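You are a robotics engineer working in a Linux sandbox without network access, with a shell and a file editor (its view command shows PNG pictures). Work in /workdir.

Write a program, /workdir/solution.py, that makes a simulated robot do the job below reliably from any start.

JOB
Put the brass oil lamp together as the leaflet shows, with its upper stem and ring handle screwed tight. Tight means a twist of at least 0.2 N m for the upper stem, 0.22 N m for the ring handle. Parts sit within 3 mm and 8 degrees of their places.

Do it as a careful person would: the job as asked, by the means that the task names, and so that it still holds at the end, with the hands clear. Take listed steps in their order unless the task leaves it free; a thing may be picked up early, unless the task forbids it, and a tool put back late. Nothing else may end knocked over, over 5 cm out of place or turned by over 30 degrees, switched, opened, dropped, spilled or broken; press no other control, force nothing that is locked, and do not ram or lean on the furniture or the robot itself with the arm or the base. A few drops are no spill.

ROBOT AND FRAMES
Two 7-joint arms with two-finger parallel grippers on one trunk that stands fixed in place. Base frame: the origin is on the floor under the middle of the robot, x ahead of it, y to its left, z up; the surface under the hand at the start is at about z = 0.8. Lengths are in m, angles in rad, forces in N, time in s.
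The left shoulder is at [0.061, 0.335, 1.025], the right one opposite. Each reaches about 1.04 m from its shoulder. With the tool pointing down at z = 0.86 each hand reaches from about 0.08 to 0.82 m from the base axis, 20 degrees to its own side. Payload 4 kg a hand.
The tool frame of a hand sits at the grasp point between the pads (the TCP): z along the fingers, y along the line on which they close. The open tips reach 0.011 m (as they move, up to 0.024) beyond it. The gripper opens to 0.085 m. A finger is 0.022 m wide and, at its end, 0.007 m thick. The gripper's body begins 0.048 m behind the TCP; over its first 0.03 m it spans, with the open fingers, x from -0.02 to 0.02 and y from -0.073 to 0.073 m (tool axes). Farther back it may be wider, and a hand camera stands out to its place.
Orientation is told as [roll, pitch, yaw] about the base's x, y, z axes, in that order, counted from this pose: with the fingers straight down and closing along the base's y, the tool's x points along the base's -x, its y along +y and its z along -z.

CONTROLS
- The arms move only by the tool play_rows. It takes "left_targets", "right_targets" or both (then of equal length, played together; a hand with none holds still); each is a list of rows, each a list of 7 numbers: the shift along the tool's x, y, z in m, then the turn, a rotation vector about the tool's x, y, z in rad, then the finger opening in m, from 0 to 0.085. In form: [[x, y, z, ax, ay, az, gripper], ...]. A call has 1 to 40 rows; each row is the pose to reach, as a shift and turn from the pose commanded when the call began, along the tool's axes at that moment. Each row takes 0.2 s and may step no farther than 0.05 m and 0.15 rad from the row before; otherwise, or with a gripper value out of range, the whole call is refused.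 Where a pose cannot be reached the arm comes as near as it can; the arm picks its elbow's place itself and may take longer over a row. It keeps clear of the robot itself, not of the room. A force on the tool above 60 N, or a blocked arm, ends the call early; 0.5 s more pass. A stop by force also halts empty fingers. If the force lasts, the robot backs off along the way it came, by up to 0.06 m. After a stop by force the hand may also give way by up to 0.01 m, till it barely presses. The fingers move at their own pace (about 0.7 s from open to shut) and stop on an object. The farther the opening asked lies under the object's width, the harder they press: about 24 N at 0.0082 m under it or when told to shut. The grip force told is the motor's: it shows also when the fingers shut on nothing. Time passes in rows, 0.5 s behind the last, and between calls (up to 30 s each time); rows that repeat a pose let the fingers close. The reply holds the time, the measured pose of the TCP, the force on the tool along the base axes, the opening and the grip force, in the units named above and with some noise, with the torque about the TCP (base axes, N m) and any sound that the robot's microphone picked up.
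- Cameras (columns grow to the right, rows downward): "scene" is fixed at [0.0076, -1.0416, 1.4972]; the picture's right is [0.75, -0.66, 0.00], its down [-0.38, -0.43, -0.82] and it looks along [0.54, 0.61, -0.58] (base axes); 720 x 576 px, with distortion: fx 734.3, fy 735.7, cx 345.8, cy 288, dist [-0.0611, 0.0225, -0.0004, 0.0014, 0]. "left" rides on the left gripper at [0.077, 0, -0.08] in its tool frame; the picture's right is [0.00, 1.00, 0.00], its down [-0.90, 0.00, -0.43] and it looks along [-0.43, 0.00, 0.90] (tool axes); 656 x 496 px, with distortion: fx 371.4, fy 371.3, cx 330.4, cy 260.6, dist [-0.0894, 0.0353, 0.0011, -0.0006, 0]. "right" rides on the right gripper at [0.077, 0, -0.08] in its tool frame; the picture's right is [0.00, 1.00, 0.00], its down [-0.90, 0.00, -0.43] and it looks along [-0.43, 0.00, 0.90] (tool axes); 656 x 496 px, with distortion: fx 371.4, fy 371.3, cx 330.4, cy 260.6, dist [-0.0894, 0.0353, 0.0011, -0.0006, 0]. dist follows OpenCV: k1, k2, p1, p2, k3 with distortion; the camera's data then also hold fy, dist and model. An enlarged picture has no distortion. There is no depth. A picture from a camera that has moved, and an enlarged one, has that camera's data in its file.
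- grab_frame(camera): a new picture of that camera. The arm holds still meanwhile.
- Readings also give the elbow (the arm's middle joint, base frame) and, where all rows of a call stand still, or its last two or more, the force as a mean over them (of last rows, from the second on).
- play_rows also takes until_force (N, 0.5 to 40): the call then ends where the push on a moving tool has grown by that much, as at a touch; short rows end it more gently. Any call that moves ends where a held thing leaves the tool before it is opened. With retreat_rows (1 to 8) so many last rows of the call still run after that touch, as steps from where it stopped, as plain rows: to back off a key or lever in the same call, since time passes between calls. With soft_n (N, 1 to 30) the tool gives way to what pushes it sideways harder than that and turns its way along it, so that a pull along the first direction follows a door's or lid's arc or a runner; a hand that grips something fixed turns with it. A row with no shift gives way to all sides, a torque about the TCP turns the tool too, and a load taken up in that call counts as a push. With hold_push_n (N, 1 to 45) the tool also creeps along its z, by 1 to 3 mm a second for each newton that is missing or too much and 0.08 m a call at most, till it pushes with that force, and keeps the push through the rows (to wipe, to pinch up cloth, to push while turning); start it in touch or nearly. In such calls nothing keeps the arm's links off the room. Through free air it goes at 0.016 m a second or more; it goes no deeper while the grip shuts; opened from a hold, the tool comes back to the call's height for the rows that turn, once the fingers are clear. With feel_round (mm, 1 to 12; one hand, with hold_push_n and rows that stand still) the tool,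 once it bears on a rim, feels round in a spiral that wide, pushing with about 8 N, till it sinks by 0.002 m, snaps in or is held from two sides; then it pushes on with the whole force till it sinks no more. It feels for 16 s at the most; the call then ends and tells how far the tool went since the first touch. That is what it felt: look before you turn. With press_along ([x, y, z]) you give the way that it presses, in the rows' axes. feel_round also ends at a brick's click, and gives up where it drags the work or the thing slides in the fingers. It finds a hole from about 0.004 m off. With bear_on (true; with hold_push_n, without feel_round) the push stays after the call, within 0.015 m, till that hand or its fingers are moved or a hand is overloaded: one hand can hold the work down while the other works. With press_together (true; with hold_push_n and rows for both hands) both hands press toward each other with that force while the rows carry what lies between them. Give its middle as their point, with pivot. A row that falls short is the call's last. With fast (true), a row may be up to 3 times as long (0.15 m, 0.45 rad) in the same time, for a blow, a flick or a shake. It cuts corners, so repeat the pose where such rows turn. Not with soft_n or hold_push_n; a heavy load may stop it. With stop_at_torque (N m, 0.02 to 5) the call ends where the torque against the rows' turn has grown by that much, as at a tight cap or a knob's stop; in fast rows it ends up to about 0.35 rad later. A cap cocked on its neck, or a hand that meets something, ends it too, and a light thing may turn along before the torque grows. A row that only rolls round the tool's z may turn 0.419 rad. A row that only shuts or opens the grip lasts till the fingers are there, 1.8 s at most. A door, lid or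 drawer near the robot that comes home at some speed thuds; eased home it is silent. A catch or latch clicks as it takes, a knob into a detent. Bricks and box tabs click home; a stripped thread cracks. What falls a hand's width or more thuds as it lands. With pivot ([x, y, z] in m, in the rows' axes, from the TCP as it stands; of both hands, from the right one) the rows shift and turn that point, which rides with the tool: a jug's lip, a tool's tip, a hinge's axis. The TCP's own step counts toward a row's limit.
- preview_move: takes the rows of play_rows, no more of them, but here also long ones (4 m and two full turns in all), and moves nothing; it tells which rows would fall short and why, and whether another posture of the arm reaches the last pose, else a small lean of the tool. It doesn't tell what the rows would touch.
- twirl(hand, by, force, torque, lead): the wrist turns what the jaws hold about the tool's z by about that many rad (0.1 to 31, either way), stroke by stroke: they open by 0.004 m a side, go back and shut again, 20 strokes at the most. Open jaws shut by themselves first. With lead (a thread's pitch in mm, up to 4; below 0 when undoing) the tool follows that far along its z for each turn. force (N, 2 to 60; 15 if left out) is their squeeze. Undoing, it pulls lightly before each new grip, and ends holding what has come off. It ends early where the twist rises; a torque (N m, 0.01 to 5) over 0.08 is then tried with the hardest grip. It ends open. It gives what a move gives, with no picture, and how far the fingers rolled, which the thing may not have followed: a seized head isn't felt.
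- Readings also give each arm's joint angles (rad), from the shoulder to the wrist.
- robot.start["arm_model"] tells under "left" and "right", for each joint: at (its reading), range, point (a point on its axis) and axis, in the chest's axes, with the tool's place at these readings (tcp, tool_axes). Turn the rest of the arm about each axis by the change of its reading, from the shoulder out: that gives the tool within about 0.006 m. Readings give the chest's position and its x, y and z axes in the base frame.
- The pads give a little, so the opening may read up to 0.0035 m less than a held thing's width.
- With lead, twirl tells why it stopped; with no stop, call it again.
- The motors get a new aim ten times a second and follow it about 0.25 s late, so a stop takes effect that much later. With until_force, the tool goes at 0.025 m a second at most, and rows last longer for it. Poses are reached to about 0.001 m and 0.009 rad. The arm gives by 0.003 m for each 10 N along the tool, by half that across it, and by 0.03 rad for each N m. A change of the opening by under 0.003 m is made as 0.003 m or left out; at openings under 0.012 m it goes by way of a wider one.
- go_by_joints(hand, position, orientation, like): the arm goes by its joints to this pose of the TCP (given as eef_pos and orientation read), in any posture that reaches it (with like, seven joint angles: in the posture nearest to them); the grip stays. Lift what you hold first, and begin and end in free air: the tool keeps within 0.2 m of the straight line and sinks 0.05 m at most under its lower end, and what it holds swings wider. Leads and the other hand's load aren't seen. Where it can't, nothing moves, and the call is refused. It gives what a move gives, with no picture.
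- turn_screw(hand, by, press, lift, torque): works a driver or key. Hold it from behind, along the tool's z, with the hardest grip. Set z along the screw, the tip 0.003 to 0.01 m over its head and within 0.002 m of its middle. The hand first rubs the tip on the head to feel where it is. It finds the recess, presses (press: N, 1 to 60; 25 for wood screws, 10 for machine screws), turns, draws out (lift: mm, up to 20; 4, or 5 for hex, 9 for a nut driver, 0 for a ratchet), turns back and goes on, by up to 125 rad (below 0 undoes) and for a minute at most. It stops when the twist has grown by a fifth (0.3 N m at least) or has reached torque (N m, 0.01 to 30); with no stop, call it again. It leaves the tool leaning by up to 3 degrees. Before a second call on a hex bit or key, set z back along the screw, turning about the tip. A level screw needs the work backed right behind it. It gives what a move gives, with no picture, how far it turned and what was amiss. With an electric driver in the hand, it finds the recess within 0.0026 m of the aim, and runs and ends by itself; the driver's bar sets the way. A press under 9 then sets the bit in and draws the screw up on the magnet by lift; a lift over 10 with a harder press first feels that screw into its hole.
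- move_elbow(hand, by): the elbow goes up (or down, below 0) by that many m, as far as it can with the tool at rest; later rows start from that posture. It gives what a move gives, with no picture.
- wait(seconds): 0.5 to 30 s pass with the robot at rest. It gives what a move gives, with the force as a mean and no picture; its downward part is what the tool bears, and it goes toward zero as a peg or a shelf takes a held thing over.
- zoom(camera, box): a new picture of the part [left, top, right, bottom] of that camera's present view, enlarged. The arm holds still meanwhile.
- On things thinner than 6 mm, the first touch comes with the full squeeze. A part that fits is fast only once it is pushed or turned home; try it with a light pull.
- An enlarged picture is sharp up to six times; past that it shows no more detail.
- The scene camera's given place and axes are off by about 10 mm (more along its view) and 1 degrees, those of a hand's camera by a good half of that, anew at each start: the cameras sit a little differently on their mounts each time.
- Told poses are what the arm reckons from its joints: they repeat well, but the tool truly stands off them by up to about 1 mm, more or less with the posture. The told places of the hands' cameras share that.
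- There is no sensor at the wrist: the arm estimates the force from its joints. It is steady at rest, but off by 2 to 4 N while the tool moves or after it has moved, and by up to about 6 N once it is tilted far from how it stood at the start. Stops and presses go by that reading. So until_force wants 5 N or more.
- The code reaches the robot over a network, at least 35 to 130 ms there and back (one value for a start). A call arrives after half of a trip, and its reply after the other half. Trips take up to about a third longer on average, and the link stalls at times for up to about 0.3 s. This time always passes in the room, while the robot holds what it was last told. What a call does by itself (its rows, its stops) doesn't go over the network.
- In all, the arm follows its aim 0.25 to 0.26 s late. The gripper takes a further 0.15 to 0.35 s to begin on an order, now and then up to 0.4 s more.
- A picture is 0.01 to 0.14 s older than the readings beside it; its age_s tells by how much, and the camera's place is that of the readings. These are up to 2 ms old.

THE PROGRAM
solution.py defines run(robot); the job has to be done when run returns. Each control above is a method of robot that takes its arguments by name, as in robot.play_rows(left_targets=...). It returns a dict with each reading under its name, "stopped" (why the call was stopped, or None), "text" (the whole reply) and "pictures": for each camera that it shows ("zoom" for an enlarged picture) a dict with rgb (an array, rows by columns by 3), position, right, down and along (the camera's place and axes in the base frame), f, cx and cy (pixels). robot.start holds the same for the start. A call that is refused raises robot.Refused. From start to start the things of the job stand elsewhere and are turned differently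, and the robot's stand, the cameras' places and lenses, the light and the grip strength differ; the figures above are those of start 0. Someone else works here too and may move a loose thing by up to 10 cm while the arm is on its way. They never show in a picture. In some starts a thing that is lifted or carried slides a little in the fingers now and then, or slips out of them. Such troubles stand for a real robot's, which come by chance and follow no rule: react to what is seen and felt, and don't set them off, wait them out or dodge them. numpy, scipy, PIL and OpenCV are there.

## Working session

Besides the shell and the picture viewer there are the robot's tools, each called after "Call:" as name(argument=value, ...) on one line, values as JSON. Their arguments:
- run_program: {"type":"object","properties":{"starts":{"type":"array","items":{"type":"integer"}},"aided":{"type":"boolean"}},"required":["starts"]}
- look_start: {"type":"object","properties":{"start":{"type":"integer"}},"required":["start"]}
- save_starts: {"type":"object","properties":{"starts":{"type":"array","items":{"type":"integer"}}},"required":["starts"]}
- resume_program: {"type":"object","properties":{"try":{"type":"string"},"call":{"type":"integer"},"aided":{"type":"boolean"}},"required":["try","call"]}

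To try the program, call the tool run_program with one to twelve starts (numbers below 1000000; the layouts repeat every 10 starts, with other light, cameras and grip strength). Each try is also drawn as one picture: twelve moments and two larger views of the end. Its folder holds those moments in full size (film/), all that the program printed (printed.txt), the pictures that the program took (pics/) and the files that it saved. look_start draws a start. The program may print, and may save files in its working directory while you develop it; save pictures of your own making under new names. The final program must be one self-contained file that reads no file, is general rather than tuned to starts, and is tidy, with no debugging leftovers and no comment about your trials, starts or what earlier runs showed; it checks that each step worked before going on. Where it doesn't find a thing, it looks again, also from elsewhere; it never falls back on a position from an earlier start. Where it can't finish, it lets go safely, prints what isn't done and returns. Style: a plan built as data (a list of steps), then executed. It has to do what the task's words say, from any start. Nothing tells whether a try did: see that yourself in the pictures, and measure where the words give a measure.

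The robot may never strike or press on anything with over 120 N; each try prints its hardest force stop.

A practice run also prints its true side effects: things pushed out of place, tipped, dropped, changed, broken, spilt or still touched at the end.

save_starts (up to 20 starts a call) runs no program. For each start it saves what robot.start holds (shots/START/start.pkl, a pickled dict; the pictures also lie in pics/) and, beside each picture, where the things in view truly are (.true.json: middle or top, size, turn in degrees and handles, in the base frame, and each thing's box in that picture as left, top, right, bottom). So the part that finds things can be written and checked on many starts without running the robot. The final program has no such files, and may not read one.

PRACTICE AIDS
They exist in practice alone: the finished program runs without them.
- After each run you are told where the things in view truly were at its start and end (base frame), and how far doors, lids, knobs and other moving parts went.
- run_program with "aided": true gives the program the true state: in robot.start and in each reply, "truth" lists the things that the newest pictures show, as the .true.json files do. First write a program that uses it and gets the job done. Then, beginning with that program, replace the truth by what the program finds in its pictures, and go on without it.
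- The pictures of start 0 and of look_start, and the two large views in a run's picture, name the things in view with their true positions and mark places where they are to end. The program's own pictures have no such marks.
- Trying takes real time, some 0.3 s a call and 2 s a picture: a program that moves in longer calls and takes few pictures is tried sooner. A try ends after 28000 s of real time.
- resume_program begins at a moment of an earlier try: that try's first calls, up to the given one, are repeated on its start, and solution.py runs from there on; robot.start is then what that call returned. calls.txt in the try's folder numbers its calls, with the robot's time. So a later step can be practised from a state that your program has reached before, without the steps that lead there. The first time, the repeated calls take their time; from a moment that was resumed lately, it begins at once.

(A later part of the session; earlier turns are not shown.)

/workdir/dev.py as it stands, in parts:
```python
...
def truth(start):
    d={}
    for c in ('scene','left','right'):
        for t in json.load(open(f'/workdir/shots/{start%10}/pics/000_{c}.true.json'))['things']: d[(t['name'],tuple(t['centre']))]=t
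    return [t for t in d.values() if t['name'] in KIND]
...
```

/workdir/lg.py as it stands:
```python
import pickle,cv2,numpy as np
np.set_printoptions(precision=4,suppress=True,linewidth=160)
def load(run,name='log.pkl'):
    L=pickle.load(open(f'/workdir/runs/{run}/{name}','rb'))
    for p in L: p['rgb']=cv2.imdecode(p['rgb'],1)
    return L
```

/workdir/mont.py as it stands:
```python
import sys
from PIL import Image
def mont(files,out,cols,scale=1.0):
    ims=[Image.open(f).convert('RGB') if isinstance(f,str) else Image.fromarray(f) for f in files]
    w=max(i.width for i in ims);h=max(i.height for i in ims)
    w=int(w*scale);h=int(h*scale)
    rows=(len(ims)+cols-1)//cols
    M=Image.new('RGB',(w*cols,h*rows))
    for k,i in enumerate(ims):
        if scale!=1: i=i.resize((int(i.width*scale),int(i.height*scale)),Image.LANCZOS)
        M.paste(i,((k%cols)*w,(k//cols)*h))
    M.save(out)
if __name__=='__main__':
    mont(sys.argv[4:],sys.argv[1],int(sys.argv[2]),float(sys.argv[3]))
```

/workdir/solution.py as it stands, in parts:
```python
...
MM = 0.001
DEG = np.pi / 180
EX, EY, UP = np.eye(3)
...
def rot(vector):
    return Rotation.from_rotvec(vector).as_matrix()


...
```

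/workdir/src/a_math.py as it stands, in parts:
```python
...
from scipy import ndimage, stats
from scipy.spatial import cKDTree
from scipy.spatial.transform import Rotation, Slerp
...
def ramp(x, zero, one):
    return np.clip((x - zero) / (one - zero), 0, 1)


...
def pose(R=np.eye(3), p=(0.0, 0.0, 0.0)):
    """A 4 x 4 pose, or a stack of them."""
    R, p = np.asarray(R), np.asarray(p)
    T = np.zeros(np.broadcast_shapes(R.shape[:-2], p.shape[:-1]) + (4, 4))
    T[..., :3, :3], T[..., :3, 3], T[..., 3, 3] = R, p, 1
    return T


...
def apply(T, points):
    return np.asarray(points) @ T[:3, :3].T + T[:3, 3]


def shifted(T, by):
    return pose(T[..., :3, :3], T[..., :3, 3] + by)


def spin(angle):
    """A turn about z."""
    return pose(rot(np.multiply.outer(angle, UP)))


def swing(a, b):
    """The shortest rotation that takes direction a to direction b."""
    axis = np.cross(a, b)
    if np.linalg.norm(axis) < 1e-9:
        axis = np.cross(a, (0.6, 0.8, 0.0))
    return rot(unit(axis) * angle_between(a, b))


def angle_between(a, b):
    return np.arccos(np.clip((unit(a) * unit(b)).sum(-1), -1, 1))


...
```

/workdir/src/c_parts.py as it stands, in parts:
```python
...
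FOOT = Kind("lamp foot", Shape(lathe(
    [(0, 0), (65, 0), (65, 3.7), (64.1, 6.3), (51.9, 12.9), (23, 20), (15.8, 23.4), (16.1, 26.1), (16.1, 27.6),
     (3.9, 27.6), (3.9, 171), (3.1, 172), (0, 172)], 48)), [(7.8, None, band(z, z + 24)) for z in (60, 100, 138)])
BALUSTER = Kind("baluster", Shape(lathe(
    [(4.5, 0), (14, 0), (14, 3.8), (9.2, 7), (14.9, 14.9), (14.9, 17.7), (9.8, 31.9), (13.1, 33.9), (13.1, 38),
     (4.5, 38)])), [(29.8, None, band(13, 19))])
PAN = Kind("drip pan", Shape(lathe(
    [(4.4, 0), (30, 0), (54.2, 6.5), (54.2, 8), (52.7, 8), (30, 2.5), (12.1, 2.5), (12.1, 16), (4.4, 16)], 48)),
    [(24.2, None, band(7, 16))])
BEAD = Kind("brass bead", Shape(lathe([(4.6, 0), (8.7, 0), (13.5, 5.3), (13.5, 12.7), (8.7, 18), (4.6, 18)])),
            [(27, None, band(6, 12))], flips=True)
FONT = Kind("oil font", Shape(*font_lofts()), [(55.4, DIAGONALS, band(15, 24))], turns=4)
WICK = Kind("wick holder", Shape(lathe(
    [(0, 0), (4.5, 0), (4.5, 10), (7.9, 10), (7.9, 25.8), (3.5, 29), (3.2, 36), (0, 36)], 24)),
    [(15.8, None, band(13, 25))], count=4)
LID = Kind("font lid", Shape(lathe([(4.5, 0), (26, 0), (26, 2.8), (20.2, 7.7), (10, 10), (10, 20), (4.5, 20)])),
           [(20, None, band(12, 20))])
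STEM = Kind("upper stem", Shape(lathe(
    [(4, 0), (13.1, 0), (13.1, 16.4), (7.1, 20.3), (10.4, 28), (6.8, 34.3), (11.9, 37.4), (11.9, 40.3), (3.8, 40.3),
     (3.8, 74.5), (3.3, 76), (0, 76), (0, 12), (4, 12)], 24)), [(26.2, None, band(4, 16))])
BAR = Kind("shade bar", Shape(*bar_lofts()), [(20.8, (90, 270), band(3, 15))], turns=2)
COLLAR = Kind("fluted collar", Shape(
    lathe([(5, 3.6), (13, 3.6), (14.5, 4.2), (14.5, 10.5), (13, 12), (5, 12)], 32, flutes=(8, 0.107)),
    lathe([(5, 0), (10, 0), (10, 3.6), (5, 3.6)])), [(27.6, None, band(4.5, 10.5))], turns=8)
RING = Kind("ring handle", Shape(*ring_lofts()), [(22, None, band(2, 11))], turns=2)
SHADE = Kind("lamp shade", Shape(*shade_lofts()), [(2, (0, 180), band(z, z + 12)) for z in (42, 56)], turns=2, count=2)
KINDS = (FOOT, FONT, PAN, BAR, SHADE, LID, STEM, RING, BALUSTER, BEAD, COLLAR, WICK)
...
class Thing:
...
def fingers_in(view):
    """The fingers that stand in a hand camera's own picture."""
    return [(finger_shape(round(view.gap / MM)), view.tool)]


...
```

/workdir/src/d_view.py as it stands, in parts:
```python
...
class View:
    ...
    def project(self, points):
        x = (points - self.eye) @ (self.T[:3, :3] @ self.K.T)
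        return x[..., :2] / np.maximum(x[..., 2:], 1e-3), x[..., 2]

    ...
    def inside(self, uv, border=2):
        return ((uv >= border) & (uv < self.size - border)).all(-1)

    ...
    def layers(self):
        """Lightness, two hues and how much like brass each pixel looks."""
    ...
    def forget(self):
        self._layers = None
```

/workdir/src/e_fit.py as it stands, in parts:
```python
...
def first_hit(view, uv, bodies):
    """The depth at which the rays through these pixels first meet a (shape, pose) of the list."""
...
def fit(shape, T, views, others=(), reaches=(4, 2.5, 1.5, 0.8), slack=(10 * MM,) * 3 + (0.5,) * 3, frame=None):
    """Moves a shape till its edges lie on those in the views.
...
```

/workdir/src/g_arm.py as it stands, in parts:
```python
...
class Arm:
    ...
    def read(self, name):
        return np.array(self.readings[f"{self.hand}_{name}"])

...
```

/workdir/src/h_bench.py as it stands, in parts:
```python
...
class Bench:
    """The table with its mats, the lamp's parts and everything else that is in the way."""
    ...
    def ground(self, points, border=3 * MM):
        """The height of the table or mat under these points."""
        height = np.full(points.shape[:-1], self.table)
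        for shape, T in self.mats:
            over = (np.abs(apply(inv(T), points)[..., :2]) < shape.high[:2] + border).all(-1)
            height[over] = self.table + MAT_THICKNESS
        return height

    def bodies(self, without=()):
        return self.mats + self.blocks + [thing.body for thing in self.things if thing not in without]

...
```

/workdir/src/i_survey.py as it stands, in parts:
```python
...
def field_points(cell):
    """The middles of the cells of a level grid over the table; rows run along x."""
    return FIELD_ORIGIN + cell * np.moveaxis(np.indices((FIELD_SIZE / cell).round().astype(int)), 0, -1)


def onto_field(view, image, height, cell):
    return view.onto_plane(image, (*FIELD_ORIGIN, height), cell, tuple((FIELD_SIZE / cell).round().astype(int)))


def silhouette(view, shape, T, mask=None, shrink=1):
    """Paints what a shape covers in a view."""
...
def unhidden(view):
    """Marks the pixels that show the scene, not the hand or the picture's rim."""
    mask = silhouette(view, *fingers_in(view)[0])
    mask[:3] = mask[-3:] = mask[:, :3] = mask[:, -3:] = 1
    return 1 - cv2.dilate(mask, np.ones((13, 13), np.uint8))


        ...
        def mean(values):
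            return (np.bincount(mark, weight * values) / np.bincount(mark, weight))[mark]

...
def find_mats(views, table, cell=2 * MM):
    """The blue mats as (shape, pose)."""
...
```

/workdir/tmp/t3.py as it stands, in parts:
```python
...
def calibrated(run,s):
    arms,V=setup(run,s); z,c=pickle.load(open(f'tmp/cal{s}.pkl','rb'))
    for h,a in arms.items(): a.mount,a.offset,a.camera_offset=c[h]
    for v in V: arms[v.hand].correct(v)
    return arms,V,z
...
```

View /workdir/tmp/a.png

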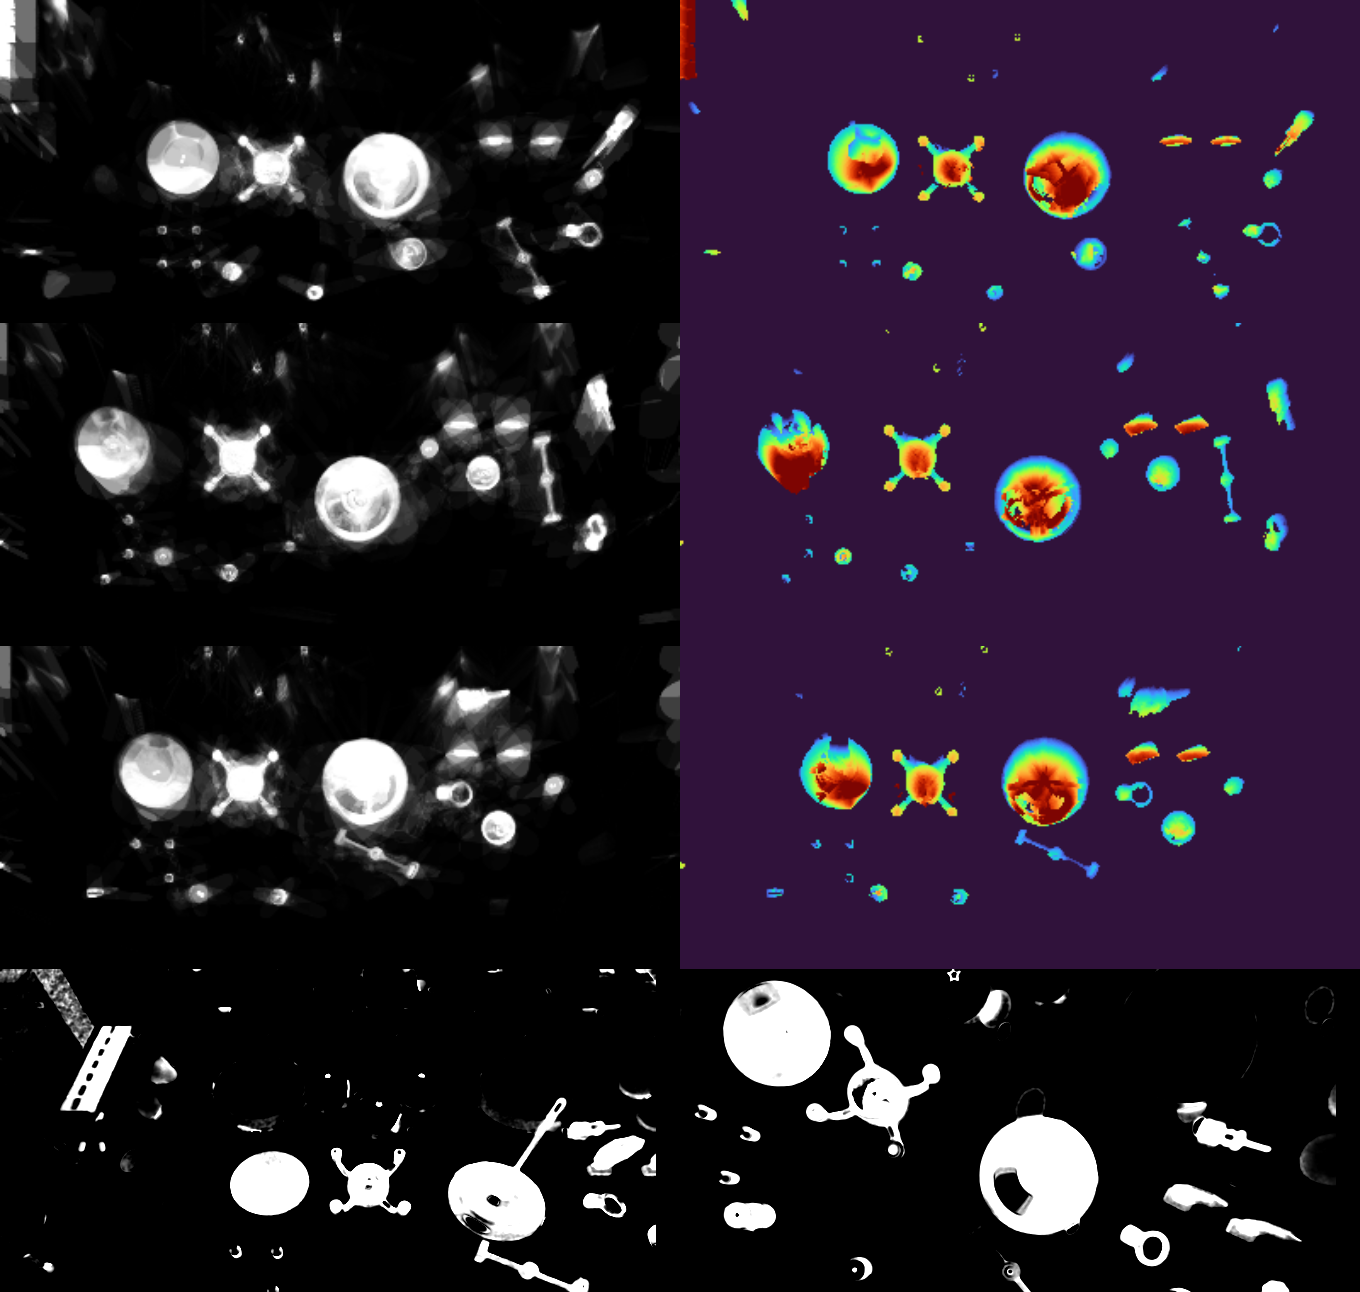

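```bash
cd /workdir && cat > src/j_find.py <<'E'


# ---------------------------------------------------------------- finding parts

class Hull:
    """How much each bit of space over the table looks like brass from all sides."""
    CELL = 2.5 * MM

    def __init__(self, views, table, hidden=()):
        heights = table + self.CELL * (np.arange(40) + 0.5)
        self.table, self.corner = table, np.r_[FIELD_ORIGIN, heights[0]]
        total = np.zeros((len(heights), *field_points(self.CELL).shape), np.float32)
        for view in views:
            shown = unhidden(view)
            for body in hidden:
                shown &= 1 - silhouette(view, *body)
            light, brass = view.layers[..., 0], view.layers[..., 3]
            glints = cv2.morphologyEx(brass, cv2.MORPH_CLOSE, np.ones((11, 11))) * ramp(light, 4.9, 5.1)
            image = np.dstack([np.maximum(brass, np.maximum(glints, 0.6 * (light > 5.56))) * shown, shown])
            view.forget()
            for layer, z in zip(total, heights):
                layer += onto_field(view, image.astype(np.float32), z, self.CELL)
        self.brass = np.ascontiguousarray(np.moveaxis(total[..., 0] / np.maximum(total[..., 1], 2.5), 0, -1))
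        self.free = np.ones(self.brass.shape[:2], bool)

    def cells(self, points):
        return np.clip(((points - self.corner) / self.CELL).round().astype(int), 0, np.array(self.brass.shape) - 1)

    def claim(self, thing):
        """Takes a thing's place out of the search."""
        taken = np.zeros(self.free.shape, bool)
        taken[tuple(self.cells(apply(thing.T, thing.kind.shape.cloud(2 * MM)))[:, :2].T)] = True
        taken = ndimage.binary_dilation(taken, iterations=2)
        self.free &= ~taken
        self.brass[taken] = np.minimum(self.brass[taken], 0.2)

    def guesses(self, kind, bench, count):
        """The poses at which a sort of part would best fill the brass, with their scores."""
        edge = 42
        spots = np.argwhere((self.free & (self.brass[..., 1:].max(2) > 0.5))[edge:-edge, edge:-edge]) + edge
        if kind.shape.radius > 0.04:
            spots = spots[spots.sum(1) % 2 == 0]
        if not len(spots):
            return []
        at = np.c_[FIELD_ORIGIN + spots * self.CELL, np.zeros(len(spots))]
        near, on = (bench.ground(at, side * 0.6 * kind.shape.radius) > self.table for side in (1, -1))
        levels = [(~on, 0), (near & ~on, 3), (near, 6)]
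        k, lift = np.concatenate([np.c_[np.nonzero(some)[0], np.full(some.sum(), n)] for some, n in levels]).T
        strides = np.array(self.brass.strides) // self.brass.itemsize
        base, flat = spots[k] @ strides[:2] + lift, self.brass.ravel()
        best, turned = np.full(len(k), -1.0), np.zeros(len(k), int)
        for n, (T, inner, outer) in enumerate(templates(kind)):
            good = np.nonzero(flat[base[:, None] + inner[:8] @ strides].mean(1) > 0.5)[0]
            score = flat[base[good, None] + inner @ strides].mean(1) - flat[base[good, None] + outer @ strides].mean(1)
            better = score > best[good]
            best[good[better]], turned[good[better]] = score[better], n
        found = []
        for i in np.argsort(-best)[:400]:
            T = shifted(templates(kind)[turned[i]][0], at[k[i]] + UP * (self.table + lift[i] * self.CELL))
            if best[i] > 0.2 and all(np.linalg.norm(apply(T, kind.shape.middle) - apply(other, kind.shape.middle)) > 0.012
                                     for _, other in found):
                found.append((best[i], T))
                if len(found) == count:
                    break
        return found


def attitudes(kind):
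    """Rotations that stand for all the ways in which a sort of part may lie."""
    step = np.clip(4 * MM / kind.shape.radius, 10 * DEG, 30 * DEG)
    tilts = (0,) if kind is FOOT else (0, 18, 36, 60, 78, 92, 102, 120, 144, 162, 180)
    period = 2 * np.pi / kind.turns if kind.turns in (2, 4) else 0
    for tilt in np.array([t for t in tilts if t <= 92 or not kind.flips]) * DEG:
        level = np.sin(tilt) < 0.01
        rolls = np.arange(0, period, step if level else 30 * DEG) if period else [0]
        for way, roll in itertools.product(np.arange(0, 2 * np.pi, 7 if level else step / np.sqrt(np.sin(tilt))), rolls):
            yield rot(way * UP) @ rot(tilt * EY) @ rot(roll * UP)


@functools.cache
def templates(kind):
    """For each attitude, the part's pose on a floor at the origin, and hull cells in it and beside it."""
    cloud = kind.shape.cloud(2.5 * MM)
    chance = np.random.default_rng(0)
    cloud = cloud[chance.permutation(len(cloud))[:1200]]
    anchor = cloud[np.linalg.norm(cloud - cloud.mean(0), axis=1).argmin()] if kind is RING else kind.shape.middle
    result = []
    for R in attitudes(kind):
        T = pose(R, -R @ anchor * (1, 1, 0) - (kind.shape.vertices @ R[2]).min() * UP)
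        cells = np.clip(((apply(T, cloud) - UP * Hull.CELL / 2) / Hull.CELL).round().astype(int), (-38, -38, 0), (38, 38, 33))
        height = np.full((83, 83), -1, np.int16)
        height[tuple((cells[:, :2] + 41).T)] = cells[:, 2]
        height = cv2.morphologyEx(height, cv2.MORPH_CLOSE, np.ones((3, 3)))
        wider = cv2.dilate(height, cv2.getStructuringElement(cv2.MORPH_ELLIPSE, (5, 5)))
        beside = np.argwhere((wider >= 0) & (ndimage.binary_dilation(height >= 0) == 0))
        beside = beside[chance.permutation(len(beside))[:60]]
        result.append((T, cells[:60].astype(np.int8), np.c_[beside - 41, wider[tuple(beside.T)]].astype(np.int8)))
    return result


def spread_views(views, thing, count):
    """A few of the views that show a thing, from sides as different as can be."""
    showing = []
    for view in views:
        uv = view.project(thing.middle)[0][None]
        if view.inside(uv, 25)[0] and np.isinf(first_hit(view, uv, fingers_in(view))[0]):
            showing.append(view)
    showing.sort(key=lambda view: np.linalg.norm(view.eye - thing.middle))
    chosen = showing[:1]
    while len(chosen) < min(count, len(showing)):
        chosen.append(max(showing, key=lambda view: min(
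            angle_between(view.eye - thing.middle, other.eye - thing.middle) for other in chosen)
            / np.linalg.norm(view.eye - thing.middle)))
    return chosen


def find_parts(bench, views, wanted):
    """Adds to the bench what the views show of the wanted sorts of part, listed once for each piece."""
    hull = Hull(views, bench.table, [thing.body for thing in bench.things if thing.mounted])
    for thing in bench.things:
        hull.claim(thing)

    def tried(kind, score, T):
        thing = Thing(kind, T)
        thing.T, support = fit(kind.shape, T, spread_views(views, thing, 5), bench.bodies(), (5, 3, 2, 1.3),
                               (4 * MM,) * 3 + (0.2,) * 3)
        if DEBUG: print('   ', kind.name, round(score, 2), round(support, 2), thing.middle, np.degrees(np.arccos(thing.T[2, 2])).round())
        return score + support, thing

    for group in GROUPS:
        missing = [kind for kind in wanted if kind in group]
        guesses = [(kind, *guess) for kind in dict.fromkeys(missing)
                   for guess in hull.guesses(kind, bench, len(missing) + 1)]
        top = {kind: max(score for other, score, _ in guesses if other is kind) for kind, _, _ in guesses}
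        for score, thing in sorted((tried(*guess) for guess in guesses if guess[1] > top[guess[0]] - 0.3), key=lambda pair: -pair[0]):
            free = hull.free[tuple(hull.cells(apply(thing.T, thing.kind.shape.cloud(4 * MM)))[:, :2].T)].mean()
            if thing.kind in missing and score > 0.7 and free > 0.6:
                missing.remove(thing.kind)
                bench.things.append(thing)
                hull.claim(thing)
    for view in views:
        view.forget()


DEBUG = False
GROUPS = ((FOOT,), (FONT, PAN), (BAR,), (LID, STEM, RING, SHADE), (BALUSTER, BEAD, COLLAR), (WICK,))
E
cat > tmp/t6.py <<'E'
from tmp.t3 import *
import dev
def compare(bench,s):
    for t in truth(s):
        c=[th for th in bench.things if th.kind.name==t['name']]
        if not c: print('  MISSING',t['name'],t['centre']);continue
        th=min(c,key=lambda th:np.linalg.norm(th.middle-t['centre']));e=(th.middle-t['centre'])*1000;tilt=np.degrees(np.arccos(th.T[2,2]))
        if th.kind.flips and abs(180-tilt-t['tilt'])<abs(tilt-t['tilt']): tilt=180-tilt
        if np.linalg.norm(e)>2.2 or abs(tilt-t['tilt'])>7: print('  ',t['name'],e.round(1),round(tilt),t['tilt'])
if __name__=='__main__':
  dev.DEBUG=len(sys.argv)>1
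  for run,s in (('009_start0',0),('009_start7',7),('009_start2',2)):
    if sys.argv[1:] and str(s) not in sys.argv[1:]: continue
    arms,V,z=calibrated(run,s);t=time.time()
    b=Bench();b.table=z;b.mats=find_mats(V[::2],z)
    find_parts(b,V[::2],[k for k in KINDS for _ in range(k.count)]);print(run,time.time()-t);compare(b,s)
  print({k.name:len(templates(k)) for k in KINDS})
E
/usr/bin/time -f %MKB python3 -m tmp.t6
```

```text
bash: /usr/bin/time: No such file or directory
```

```bash
cd /workdir && echo "  import resource;print(resource.getrusage(0).ru_maxrss//1000,'MB')" >> tmp/t6.py; python3 -m tmp.t6
```

```text
009_start0 18.03459644317627
   lamp foot [ 1.3 -0.5 -2.1] 0 0
   baluster [-0.4  0.9  5.2] 29 0
   brass bead [ 167.9 -408.3    9.1] 35 56
   wick holder [392.2 151.7  -3.4] 33 0
   wick holder [392.2 201.7  -3.4] 33 0
   wick holder [342.2 151.7  -3.4] 33 0
   wick holder [342.2 201.7  -3.4] 33 0
   shade bar [ 0.7  1.  -0. ] 73 0
   fluted collar [-164.8  405.6   -3.8] 89 0
  MISSING lamp shade [0.7, -0.22, 0.85]
  MISSING lamp shade [0.7, -0.295, 0.85]
009_start7 15.662717580795288
   baluster [-0.4  0.8  0.9] 178 0
   brass bead [ 182.2 -294.5   -1.3] 36 0
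   oil font [-1.2 -2.4  2.1] 13 0
   wick holder [-38.9  33.   -1.9] 11 0
   wick holder [-0.9 -1.   2.1] 11 0
   wick holder [-88.9  33.   -1.9] 11 0
   wick holder [-1.1 -0.6 -0.7] 12 0
   shade bar [-0.2 -0.2  0.2] 180 0
   fluted collar [-182.8  293.9    0.3] 39 0
  MISSING lamp shade [0.756, -0.169, 0.85]
  MISSING lamp shade [0.757, -0.244, 0.85]
009_start2 16.267381191253662
   lamp foot [-1.4 -2.3  0.2] 1 0
   baluster [-1.1 -0.7 -4.4] 167 0
   drip pan [ 0.6 -2.5 -0.1] 2 0
   brass bead [-0.7 -1.4 -0.7] 66 0
   oil font [-1.8 -1.2  0.6] 1 0
   wick holder [-0.5 -3.6  2.7] 124 90
   wick holder [-22.5 109.4 -11.3] 124 0
   wick holder [-72.5  59.4 -11.3] 124 0
   wick holder [-72.5 109.4 -11.3] 124 0
   font lid [-0.4 -2.4 -1.9] 4 0
   shade bar [-1.8 -1.4 -0.3] 18 0
   fluted collar [-2.4 -1.8  1.5] 18 0
  MISSING lamp shade [0.75, -0.17, 0.85]
  MISSING lamp shade [0.75, -0.245, 0.85]
{'lamp foot': 1, 'oil font': 840, 'drip pan': 276, 'shade bar': 1680, 'lamp shade': 1680, 'font lid': 276, 'upper stem': 276, 'ring handle': 1680, 'baluster': 276, 'brass bead': 96, 'fluted collar': 186, 'wick holder': 226}
309 MB
```

```bash
cd /workdir && python3 - <<'E'
s=open('src/j_find.py').read()
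a=s.index('    def guesses');b=s.index('def spread_views')
s=s[:a]+'''    def guesses(self, kind, bench, count):
        """The poses at which a sort of part would best fill the brass: score, pose and whether it rests level."""
        edge = 42
        spots = np.argwhere((self.free & (self.brass[..., 1:].max(2) > 0.5))[edge:-edge, edge:-edge]) + edge
        at = np.c_[FIELD_ORIGIN + spots * self.CELL, np.zeros(len(spots))]
        near, on, well_on = (bench.ground(at, side * kind.shape.radius) > self.table for side in (0.9, 0, -0.9))
        strides = np.array(self.brass.strides) // self.brass.itemsize
        cells, found = self.brass.ravel(), []
        level = [(~on, 0), (on, 6)] + [(on, 2)] * (kind is WICK)
        for rests, places in ((True, level), (False, [(near & ~well_on, lift) for lift in (0, 3)])):
            k, lift = np.concatenate([np.c_[np.nonzero(some)[0], np.full(some.sum(), n)] for some, n in places]).T
            base = (spots[k] @ strides[:2] + lift)[:, None]
            best, turned = np.zeros(len(k)), np.zeros(len(k), int)
            for n, (T, inner, outer) in enumerate(templates(kind, rests)):
                good = np.nonzero(cells[base + inner[:8] @ strides].mean(1) > 0.45)[0]
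                score = cells[base[good] + inner @ strides].mean(1) - cells[base[good] + outer @ strides].mean(1)
                better = score > best[good]
                best[good[better]], turned[good[better]] = score[better], n
            for _ in range(count):
                if best.max(initial=0) < 0.2:
                    break
                i = best.argmax()
                T = shifted(templates(kind, rests)[turned[i]][0], at[k[i]] + UP * (self.table + lift[i] * self.CELL))
                found.append((best[i] - (0 if rests else 0.1), T, rests))
                best[np.linalg.norm(at[k] - at[k[i]], axis=1) < 0.012 + 0.3 * kind.shape.radius] = 0
        return found


@functools.cache
def resting(kind):
    """The rotations in which a sort of part stays put on a level top, the upright one first."""
    centre = kind.shape.cloud(2.5 * MM).mean(0)
    planes = ConvexHull(kind.shape.vertices - centre).equations
    under = -planes[:, :3] * planes[:, 3:]
    steady = planes[(under @ planes[:, :3].T + planes[:, 3]).max(1) < 0.05 * MM]
    downs = [-UP]
    for down in steady[np.argsort(-steady[:, 3]), :3]:
        alike = spin(np.arange(0, 1, 1 / (kind.turns or 72)) * 2 * np.pi)[:, :3, :3] @ down
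        alike = np.r_[alike, alike * (1, 1, -1)] if kind.flips else alike
        if kind is not FOOT and angle_between(alike[:, None], downs).min() > 20 * DEG:
            downs.append(down)
    return [swing(down, -UP) for down in downs]


def attitudes(kind, rests):
    """Rotations that stand for all the ways in which a sort of part rests level, or else leans on a mat's edge."""
    step = np.clip(3 * MM / kind.shape.radius, 4 * DEG, 22.5 * DEG)
    period = 2 * np.pi / kind.turns if kind.turns in (2, 4) else 0
    if rests:
        return [rot(way * UP) @ R for R in resting(kind)
                for way in np.arange(0, 2 * np.pi if abs(R[2, 2]) < 0.999 else period or step, step)]
    leans = (0,) if kind is FOOT else (14, 28) if kind.shape.radius > 0.035 else (20, 40, 60)
    rough = [rot(lean * DEG * np.array([np.cos(way), np.sin(way), 0])) @ R
             for R in resting(kind) for lean in leans for way in np.arange(8) * np.pi / 4]
    result = []
    for R in (rot(way * UP) @ R for R in rough for way in np.arange(0, 2 * np.pi, 2 * step)):
        keys = np.array([old[:, 2 if not period else 0] for old in result]).reshape(-1, 3)
        if period or not (keys @ R[:, 2] > np.cos(1.2 * step)).any():
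            result.append(R)
    return result


@functools.cache
def templates(kind, rests):
    """For each attitude, the part's pose on a floor at the origin, and hull cells in it and beside it."""
    cloud = kind.shape.cloud(2.5 * MM)
    chance = np.random.default_rng(0)
    cloud = cloud[chance.permutation(len(cloud))[:2500]]
    anchor = cloud[np.linalg.norm(cloud - cloud.mean(0), axis=1).argmin()] if kind is RING else kind.shape.middle
    result = []
    for R in attitudes(kind, rests):
        T = pose(R, -R @ anchor * (1, 1, 0) - (kind.shape.vertices @ R[2]).min() * UP)
        cells = np.clip(((apply(T, cloud) - UP * Hull.CELL / 2) / Hull.CELL).round().astype(int), (-38, -38, 0), (38, 38, 33))
        height = np.full((83, 83), -1, np.int16)
        height[tuple((cells[:, :2] + 41).T)] = cells[:, 2]
        height = cv2.morphologyEx(height, cv2.MORPH_CLOSE, np.ones((3, 3)))
        wider = cv2.dilate(height, np.ones((5, 5)))
        beside = np.argwhere((wider >= 0) & (cv2.dilate(height, np.ones((3, 3))) < 0))
        beside = beside[chance.permutation(len(beside))[:60]]
        result.append((T, cells[:60].astype(np.int8), np.c_[beside - 41, wider[tuple(beside.T)]].astype(np.int8)))
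    return result


'''+s[b:]
s=s.replace('''def tried(kind, score, T):''','def tried(kind, score, T, rests):')
s=s.replace('''(4 * MM,) * 3 + (0.2,) * 3)''','''LEVEL if rests else LOOSE)''')
s=s.replace("for other, score, _ in guesses if other is kind) for kind, _, _ in guesses}","for other, score, *_ in guesses if other is kind) for kind, *_ in guesses}")
s=s.replace("DEBUG = False","DEBUG = False\nLEVEL, LOOSE = (4 * MM, 4 * MM, 1 * MM, 0.01, 0.01, 0.2), (4 * MM,) * 3 + (0.2,) * 3")
open('src/j_find.py','w').write(s)
s=open('src/a_math.py').read().replace('import cKDTree','import ConvexHull, cKDTree');open('src/a_math.py','w').write(s)
s=open('tmp/t6.py').read().replace('len(templates(k))','(len(templates(k,True)),len(templates(k,False)),[round(np.degrees(np.arccos(R[2,2]))) for R in resting(k)])');open('tmp/t6.py','w').write(s)
E
python3 -m tmp.t6 0
```

```text
    lamp foot 0.83 0.64 [ 0.6509 -0.0601  0.8844] 0.0
    lamp foot 0.59 0.18 [0.6826 0.2519 0.9015] 0.0
    lamp foot 0.59 0.6 [ 0.6534 -0.0633  0.885 ] 2.0
    oil font 0.69 0.56 [0.6607 0.1098 0.8341] 1.0
    oil font 0.47 0.19 [0.8318 0.534  0.8207] 180.0
    oil font 0.44 0.2 [0.9502 0.5314 0.8206] 0.0
    oil font 0.51 0.48 [0.662  0.109  0.8319] 8.0
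    oil font 0.42 0.11 [0.65   0.2401 0.8263] 15.0
    drip pan 0.86 0.7 [0.6761 0.2394 0.8228] 1.0
    drip pan 0.6 0.08 [0.6594 0.2194 0.8234] 180.0
    drip pan 0.58 0.15 [0.852  0.5328 0.8085] 180.0
    drip pan 0.64 0.74 [0.6762 0.2398 0.8212] 179.0
    shade bar 0.56 0.67 [ 0.5298 -0.2614  0.8221] 179.0
    shade bar 0.47 0.24 [ 0.689  -0.3768  0.8241] 180.0
    shade bar 0.55 0.52 [ 0.53   -0.2601  0.8238] 130.0
    shade bar 0.42 0.23 [ 0.6965 -0.3854  0.8201] 23.0
    lamp shade 0.6 0.33 [ 0.5369 -0.0943  0.8018] 91.0
    lamp shade 0.53 0.34 [ 0.7035 -0.3821  0.8494] 159.0
    lamp shade 0.46 0.29 [ 0.7162 -0.4016  0.8496] 159.0
    lamp shade 0.44 0.54 [ 0.6991 -0.2944  0.8511] 0.0
    lamp shade 0.44 0.53 [ 0.6996 -0.2191  0.8505] 0.0
    lamp shade 0.39 0.25 [0.8791 0.5331 0.8351] 159.0
    lamp shade 0.61 0.41 [ 0.7119 -0.3929  0.8313] 66.0
    lamp shade 0.47 0.24 [ 0.7321 -0.4056  0.8252] 84.0
    lamp shade 0.44 0.34 [ 0.7012 -0.2188  0.8407] 17.0
    lamp shade 0.42 0.39 [ 0.6997 -0.2958  0.8361] 15.0
    lamp shade 0.38 0.26 [ 0.6911 -0.3748  0.8431] 163.0
    lamp shade 0.38 0.22 [0.5095 0.1757 0.8391] 162.0
    font lid 0.79 0.53 [ 0.5366 -0.0951  0.8107] 0.0
    font lid 0.6 0.22 [ 0.7204 -0.4071  0.8299] 133.0
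    font lid 0.5 0.19 [0.5111 0.1639 0.8297] 133.0
    font lid 0.49 0.22 [0.9051 0.4236 0.8147] 133.0
    font lid 0.6 0.4 [ 0.717  -0.4036  0.8249] 107.0
    font lid 0.51 0.25 [0.5081 0.1621 0.8332] 111.0
    upper stem 0.74 0.6 [ 0.7087 -0.3903  0.8266] 93.0
    upper stem 0.54 0.29 [ 0.7292 -0.4065  0.827 ] 93.0
    upper stem 0.52 0.44 [0.5097 0.169  0.8533] 0.0
    upper stem 0.5 0.2 [ 0.5521 -0.096   0.813 ] 93.0
    upper stem 0.47 0.23 [0.8172 0.5234 0.8123] 93.0
    upper stem 0.46 0.25 [ 0.527  -0.1058  0.8126] 93.0
    upper stem 0.67 0.56 [ 0.7109 -0.3911  0.8242] 84.0
    upper stem 0.53 0.36 [ 0.7341 -0.4102  0.827 ] 111.0
    upper stem 0.48 0.34 [0.5077 0.1713 0.8372] 10.0
    ring handle 0.67 0.77 [ 0.5655 -0.3506  0.8228] 102.0
    ring handle 0.59 0.28 [ 0.5336 -0.0948  0.808 ] 101.0
    ring handle 0.59 0.32 [ 0.7197 -0.399   0.8429] 0.0
    ring handle 0.51 0.32 [ 0.7023 -0.2912  0.843 ] 0.0
    ring handle 0.5 0.35 [ 0.7016 -0.2233  0.8428] 0.0
    ring handle 0.5 0.24 [0.5118 0.1686 0.8425] 0.0
    ring handle 0.67 0.39 [ 0.7218 -0.3991  0.8271] 21.0
    ring handle 0.58 0.29 [0.5099 0.1707 0.8301] 19.0
    ring handle 0.55 0.3 [ 0.7332 -0.4109  0.8176] 93.0
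    ring handle 0.42 0.53 [ 0.6999 -0.3824  0.8294] 44.0
    ring handle 0.4 0.41 [0.4808 0.0496 0.8329] 12.0
    baluster 0.62 0.59 [0.51   0.1691 0.8352] 1.0
    baluster 0.5 0.28 [0.9089 0.4269 0.8154] 95.0
    baluster 0.5 0.29 [ 0.6456 -0.3638  0.8353] 0.0
    baluster 0.43 0.29 [0.4738 0.0449 0.8193] 0.0
    baluster 0.58 0.32 [0.5122 0.1659 0.8294] 160.0
    baluster 0.36 0.28 [0.4733 0.0498 0.8255] 9.0
    brass bead 0.74 0.35 [0.5096 0.169  0.8286] 132.0
    brass bead 0.69 0.56 [ 0.6458 -0.3616  0.8265] 132.0
    brass bead 0.62 0.58 [0.4784 0.0475 0.8132] 90.0
    brass bead 0.5 0.37 [0.9075 0.422  0.8128] 132.0
    brass bead 0.5 0.46 [0.5095 0.1687 0.82  ] 25.0
    brass bead 0.49 0.55 [0.479  0.0476 0.8123] 101.0
    fluted collar 0.75 0.44 [0.4813 0.0444 0.8152] 90.0
    fluted collar 0.68 0.29 [ 0.6435 -0.3605  0.8294] 90.0
    fluted collar 0.62 0.37 [0.5097 0.1687 0.8202] 0.0
    fluted collar 0.51 0.22 [0.9123 0.4223 0.8139] 90.0
    fluted collar 0.61 0.48 [0.4796 0.048  0.817 ] 47.0
    fluted collar 0.61 0.41 [0.5076 0.1677 0.8179] 43.0
    wick holder 0.53 0.26 [0.9169 0.4235 0.8084] 90.0
    wick holder 0.5 0.32 [ 0.8015 -0.1993  0.808 ] 90.0
    wick holder 0.4 0.55 [0.5192 0.2194 0.8241] 0.0
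    wick holder 0.4 0.59 [0.5708 0.2708 0.8232] 0.0
    wick holder 0.39 0.38 [0.8025 0.0448 0.8089] 90.0
009_start0 28.31082773208618
   baluster [1.  0.1 2.2] 1 0
   brass bead [ 167.8 -407.6   12.5] 48 56
   wick holder [ -0.8 -50.6   2.1] 0 0
   wick holder [-0.8 -0.6  2.1] 0 0
   wick holder [ 0.8 50.8  1.2] 0 0
   shade bar [-0.2 -0.4  0.1] 179 0
   fluted collar [-164.7  406.4   -4.8] 90 0
{'lamp foot': (1, 1, [0]), 'oil font': (46, 1440, [0, 180]), 'drip pan': (2, 76, [0, 180]), 'shade bar': (270, 2880, [0, 180, 90, 90]), 'lamp shade': (435, 3840, [0, 91, 81, 60, 111, 159]), 'font lid': (61, 307, [0, 180, 133]), 'upper stem': (87, 448, [0, 93, 180]), 'ring handle': (92, 1488, [0, 101]), 'baluster': (52, 247, [0, 95, 180]), 'brass bead': (61, 107, [0, 132, 90]), 'fluted collar': (34, 144, [0, 180, 90]), 'wick holder': (41, 193, [0, 90, 180])}
300 MB
```

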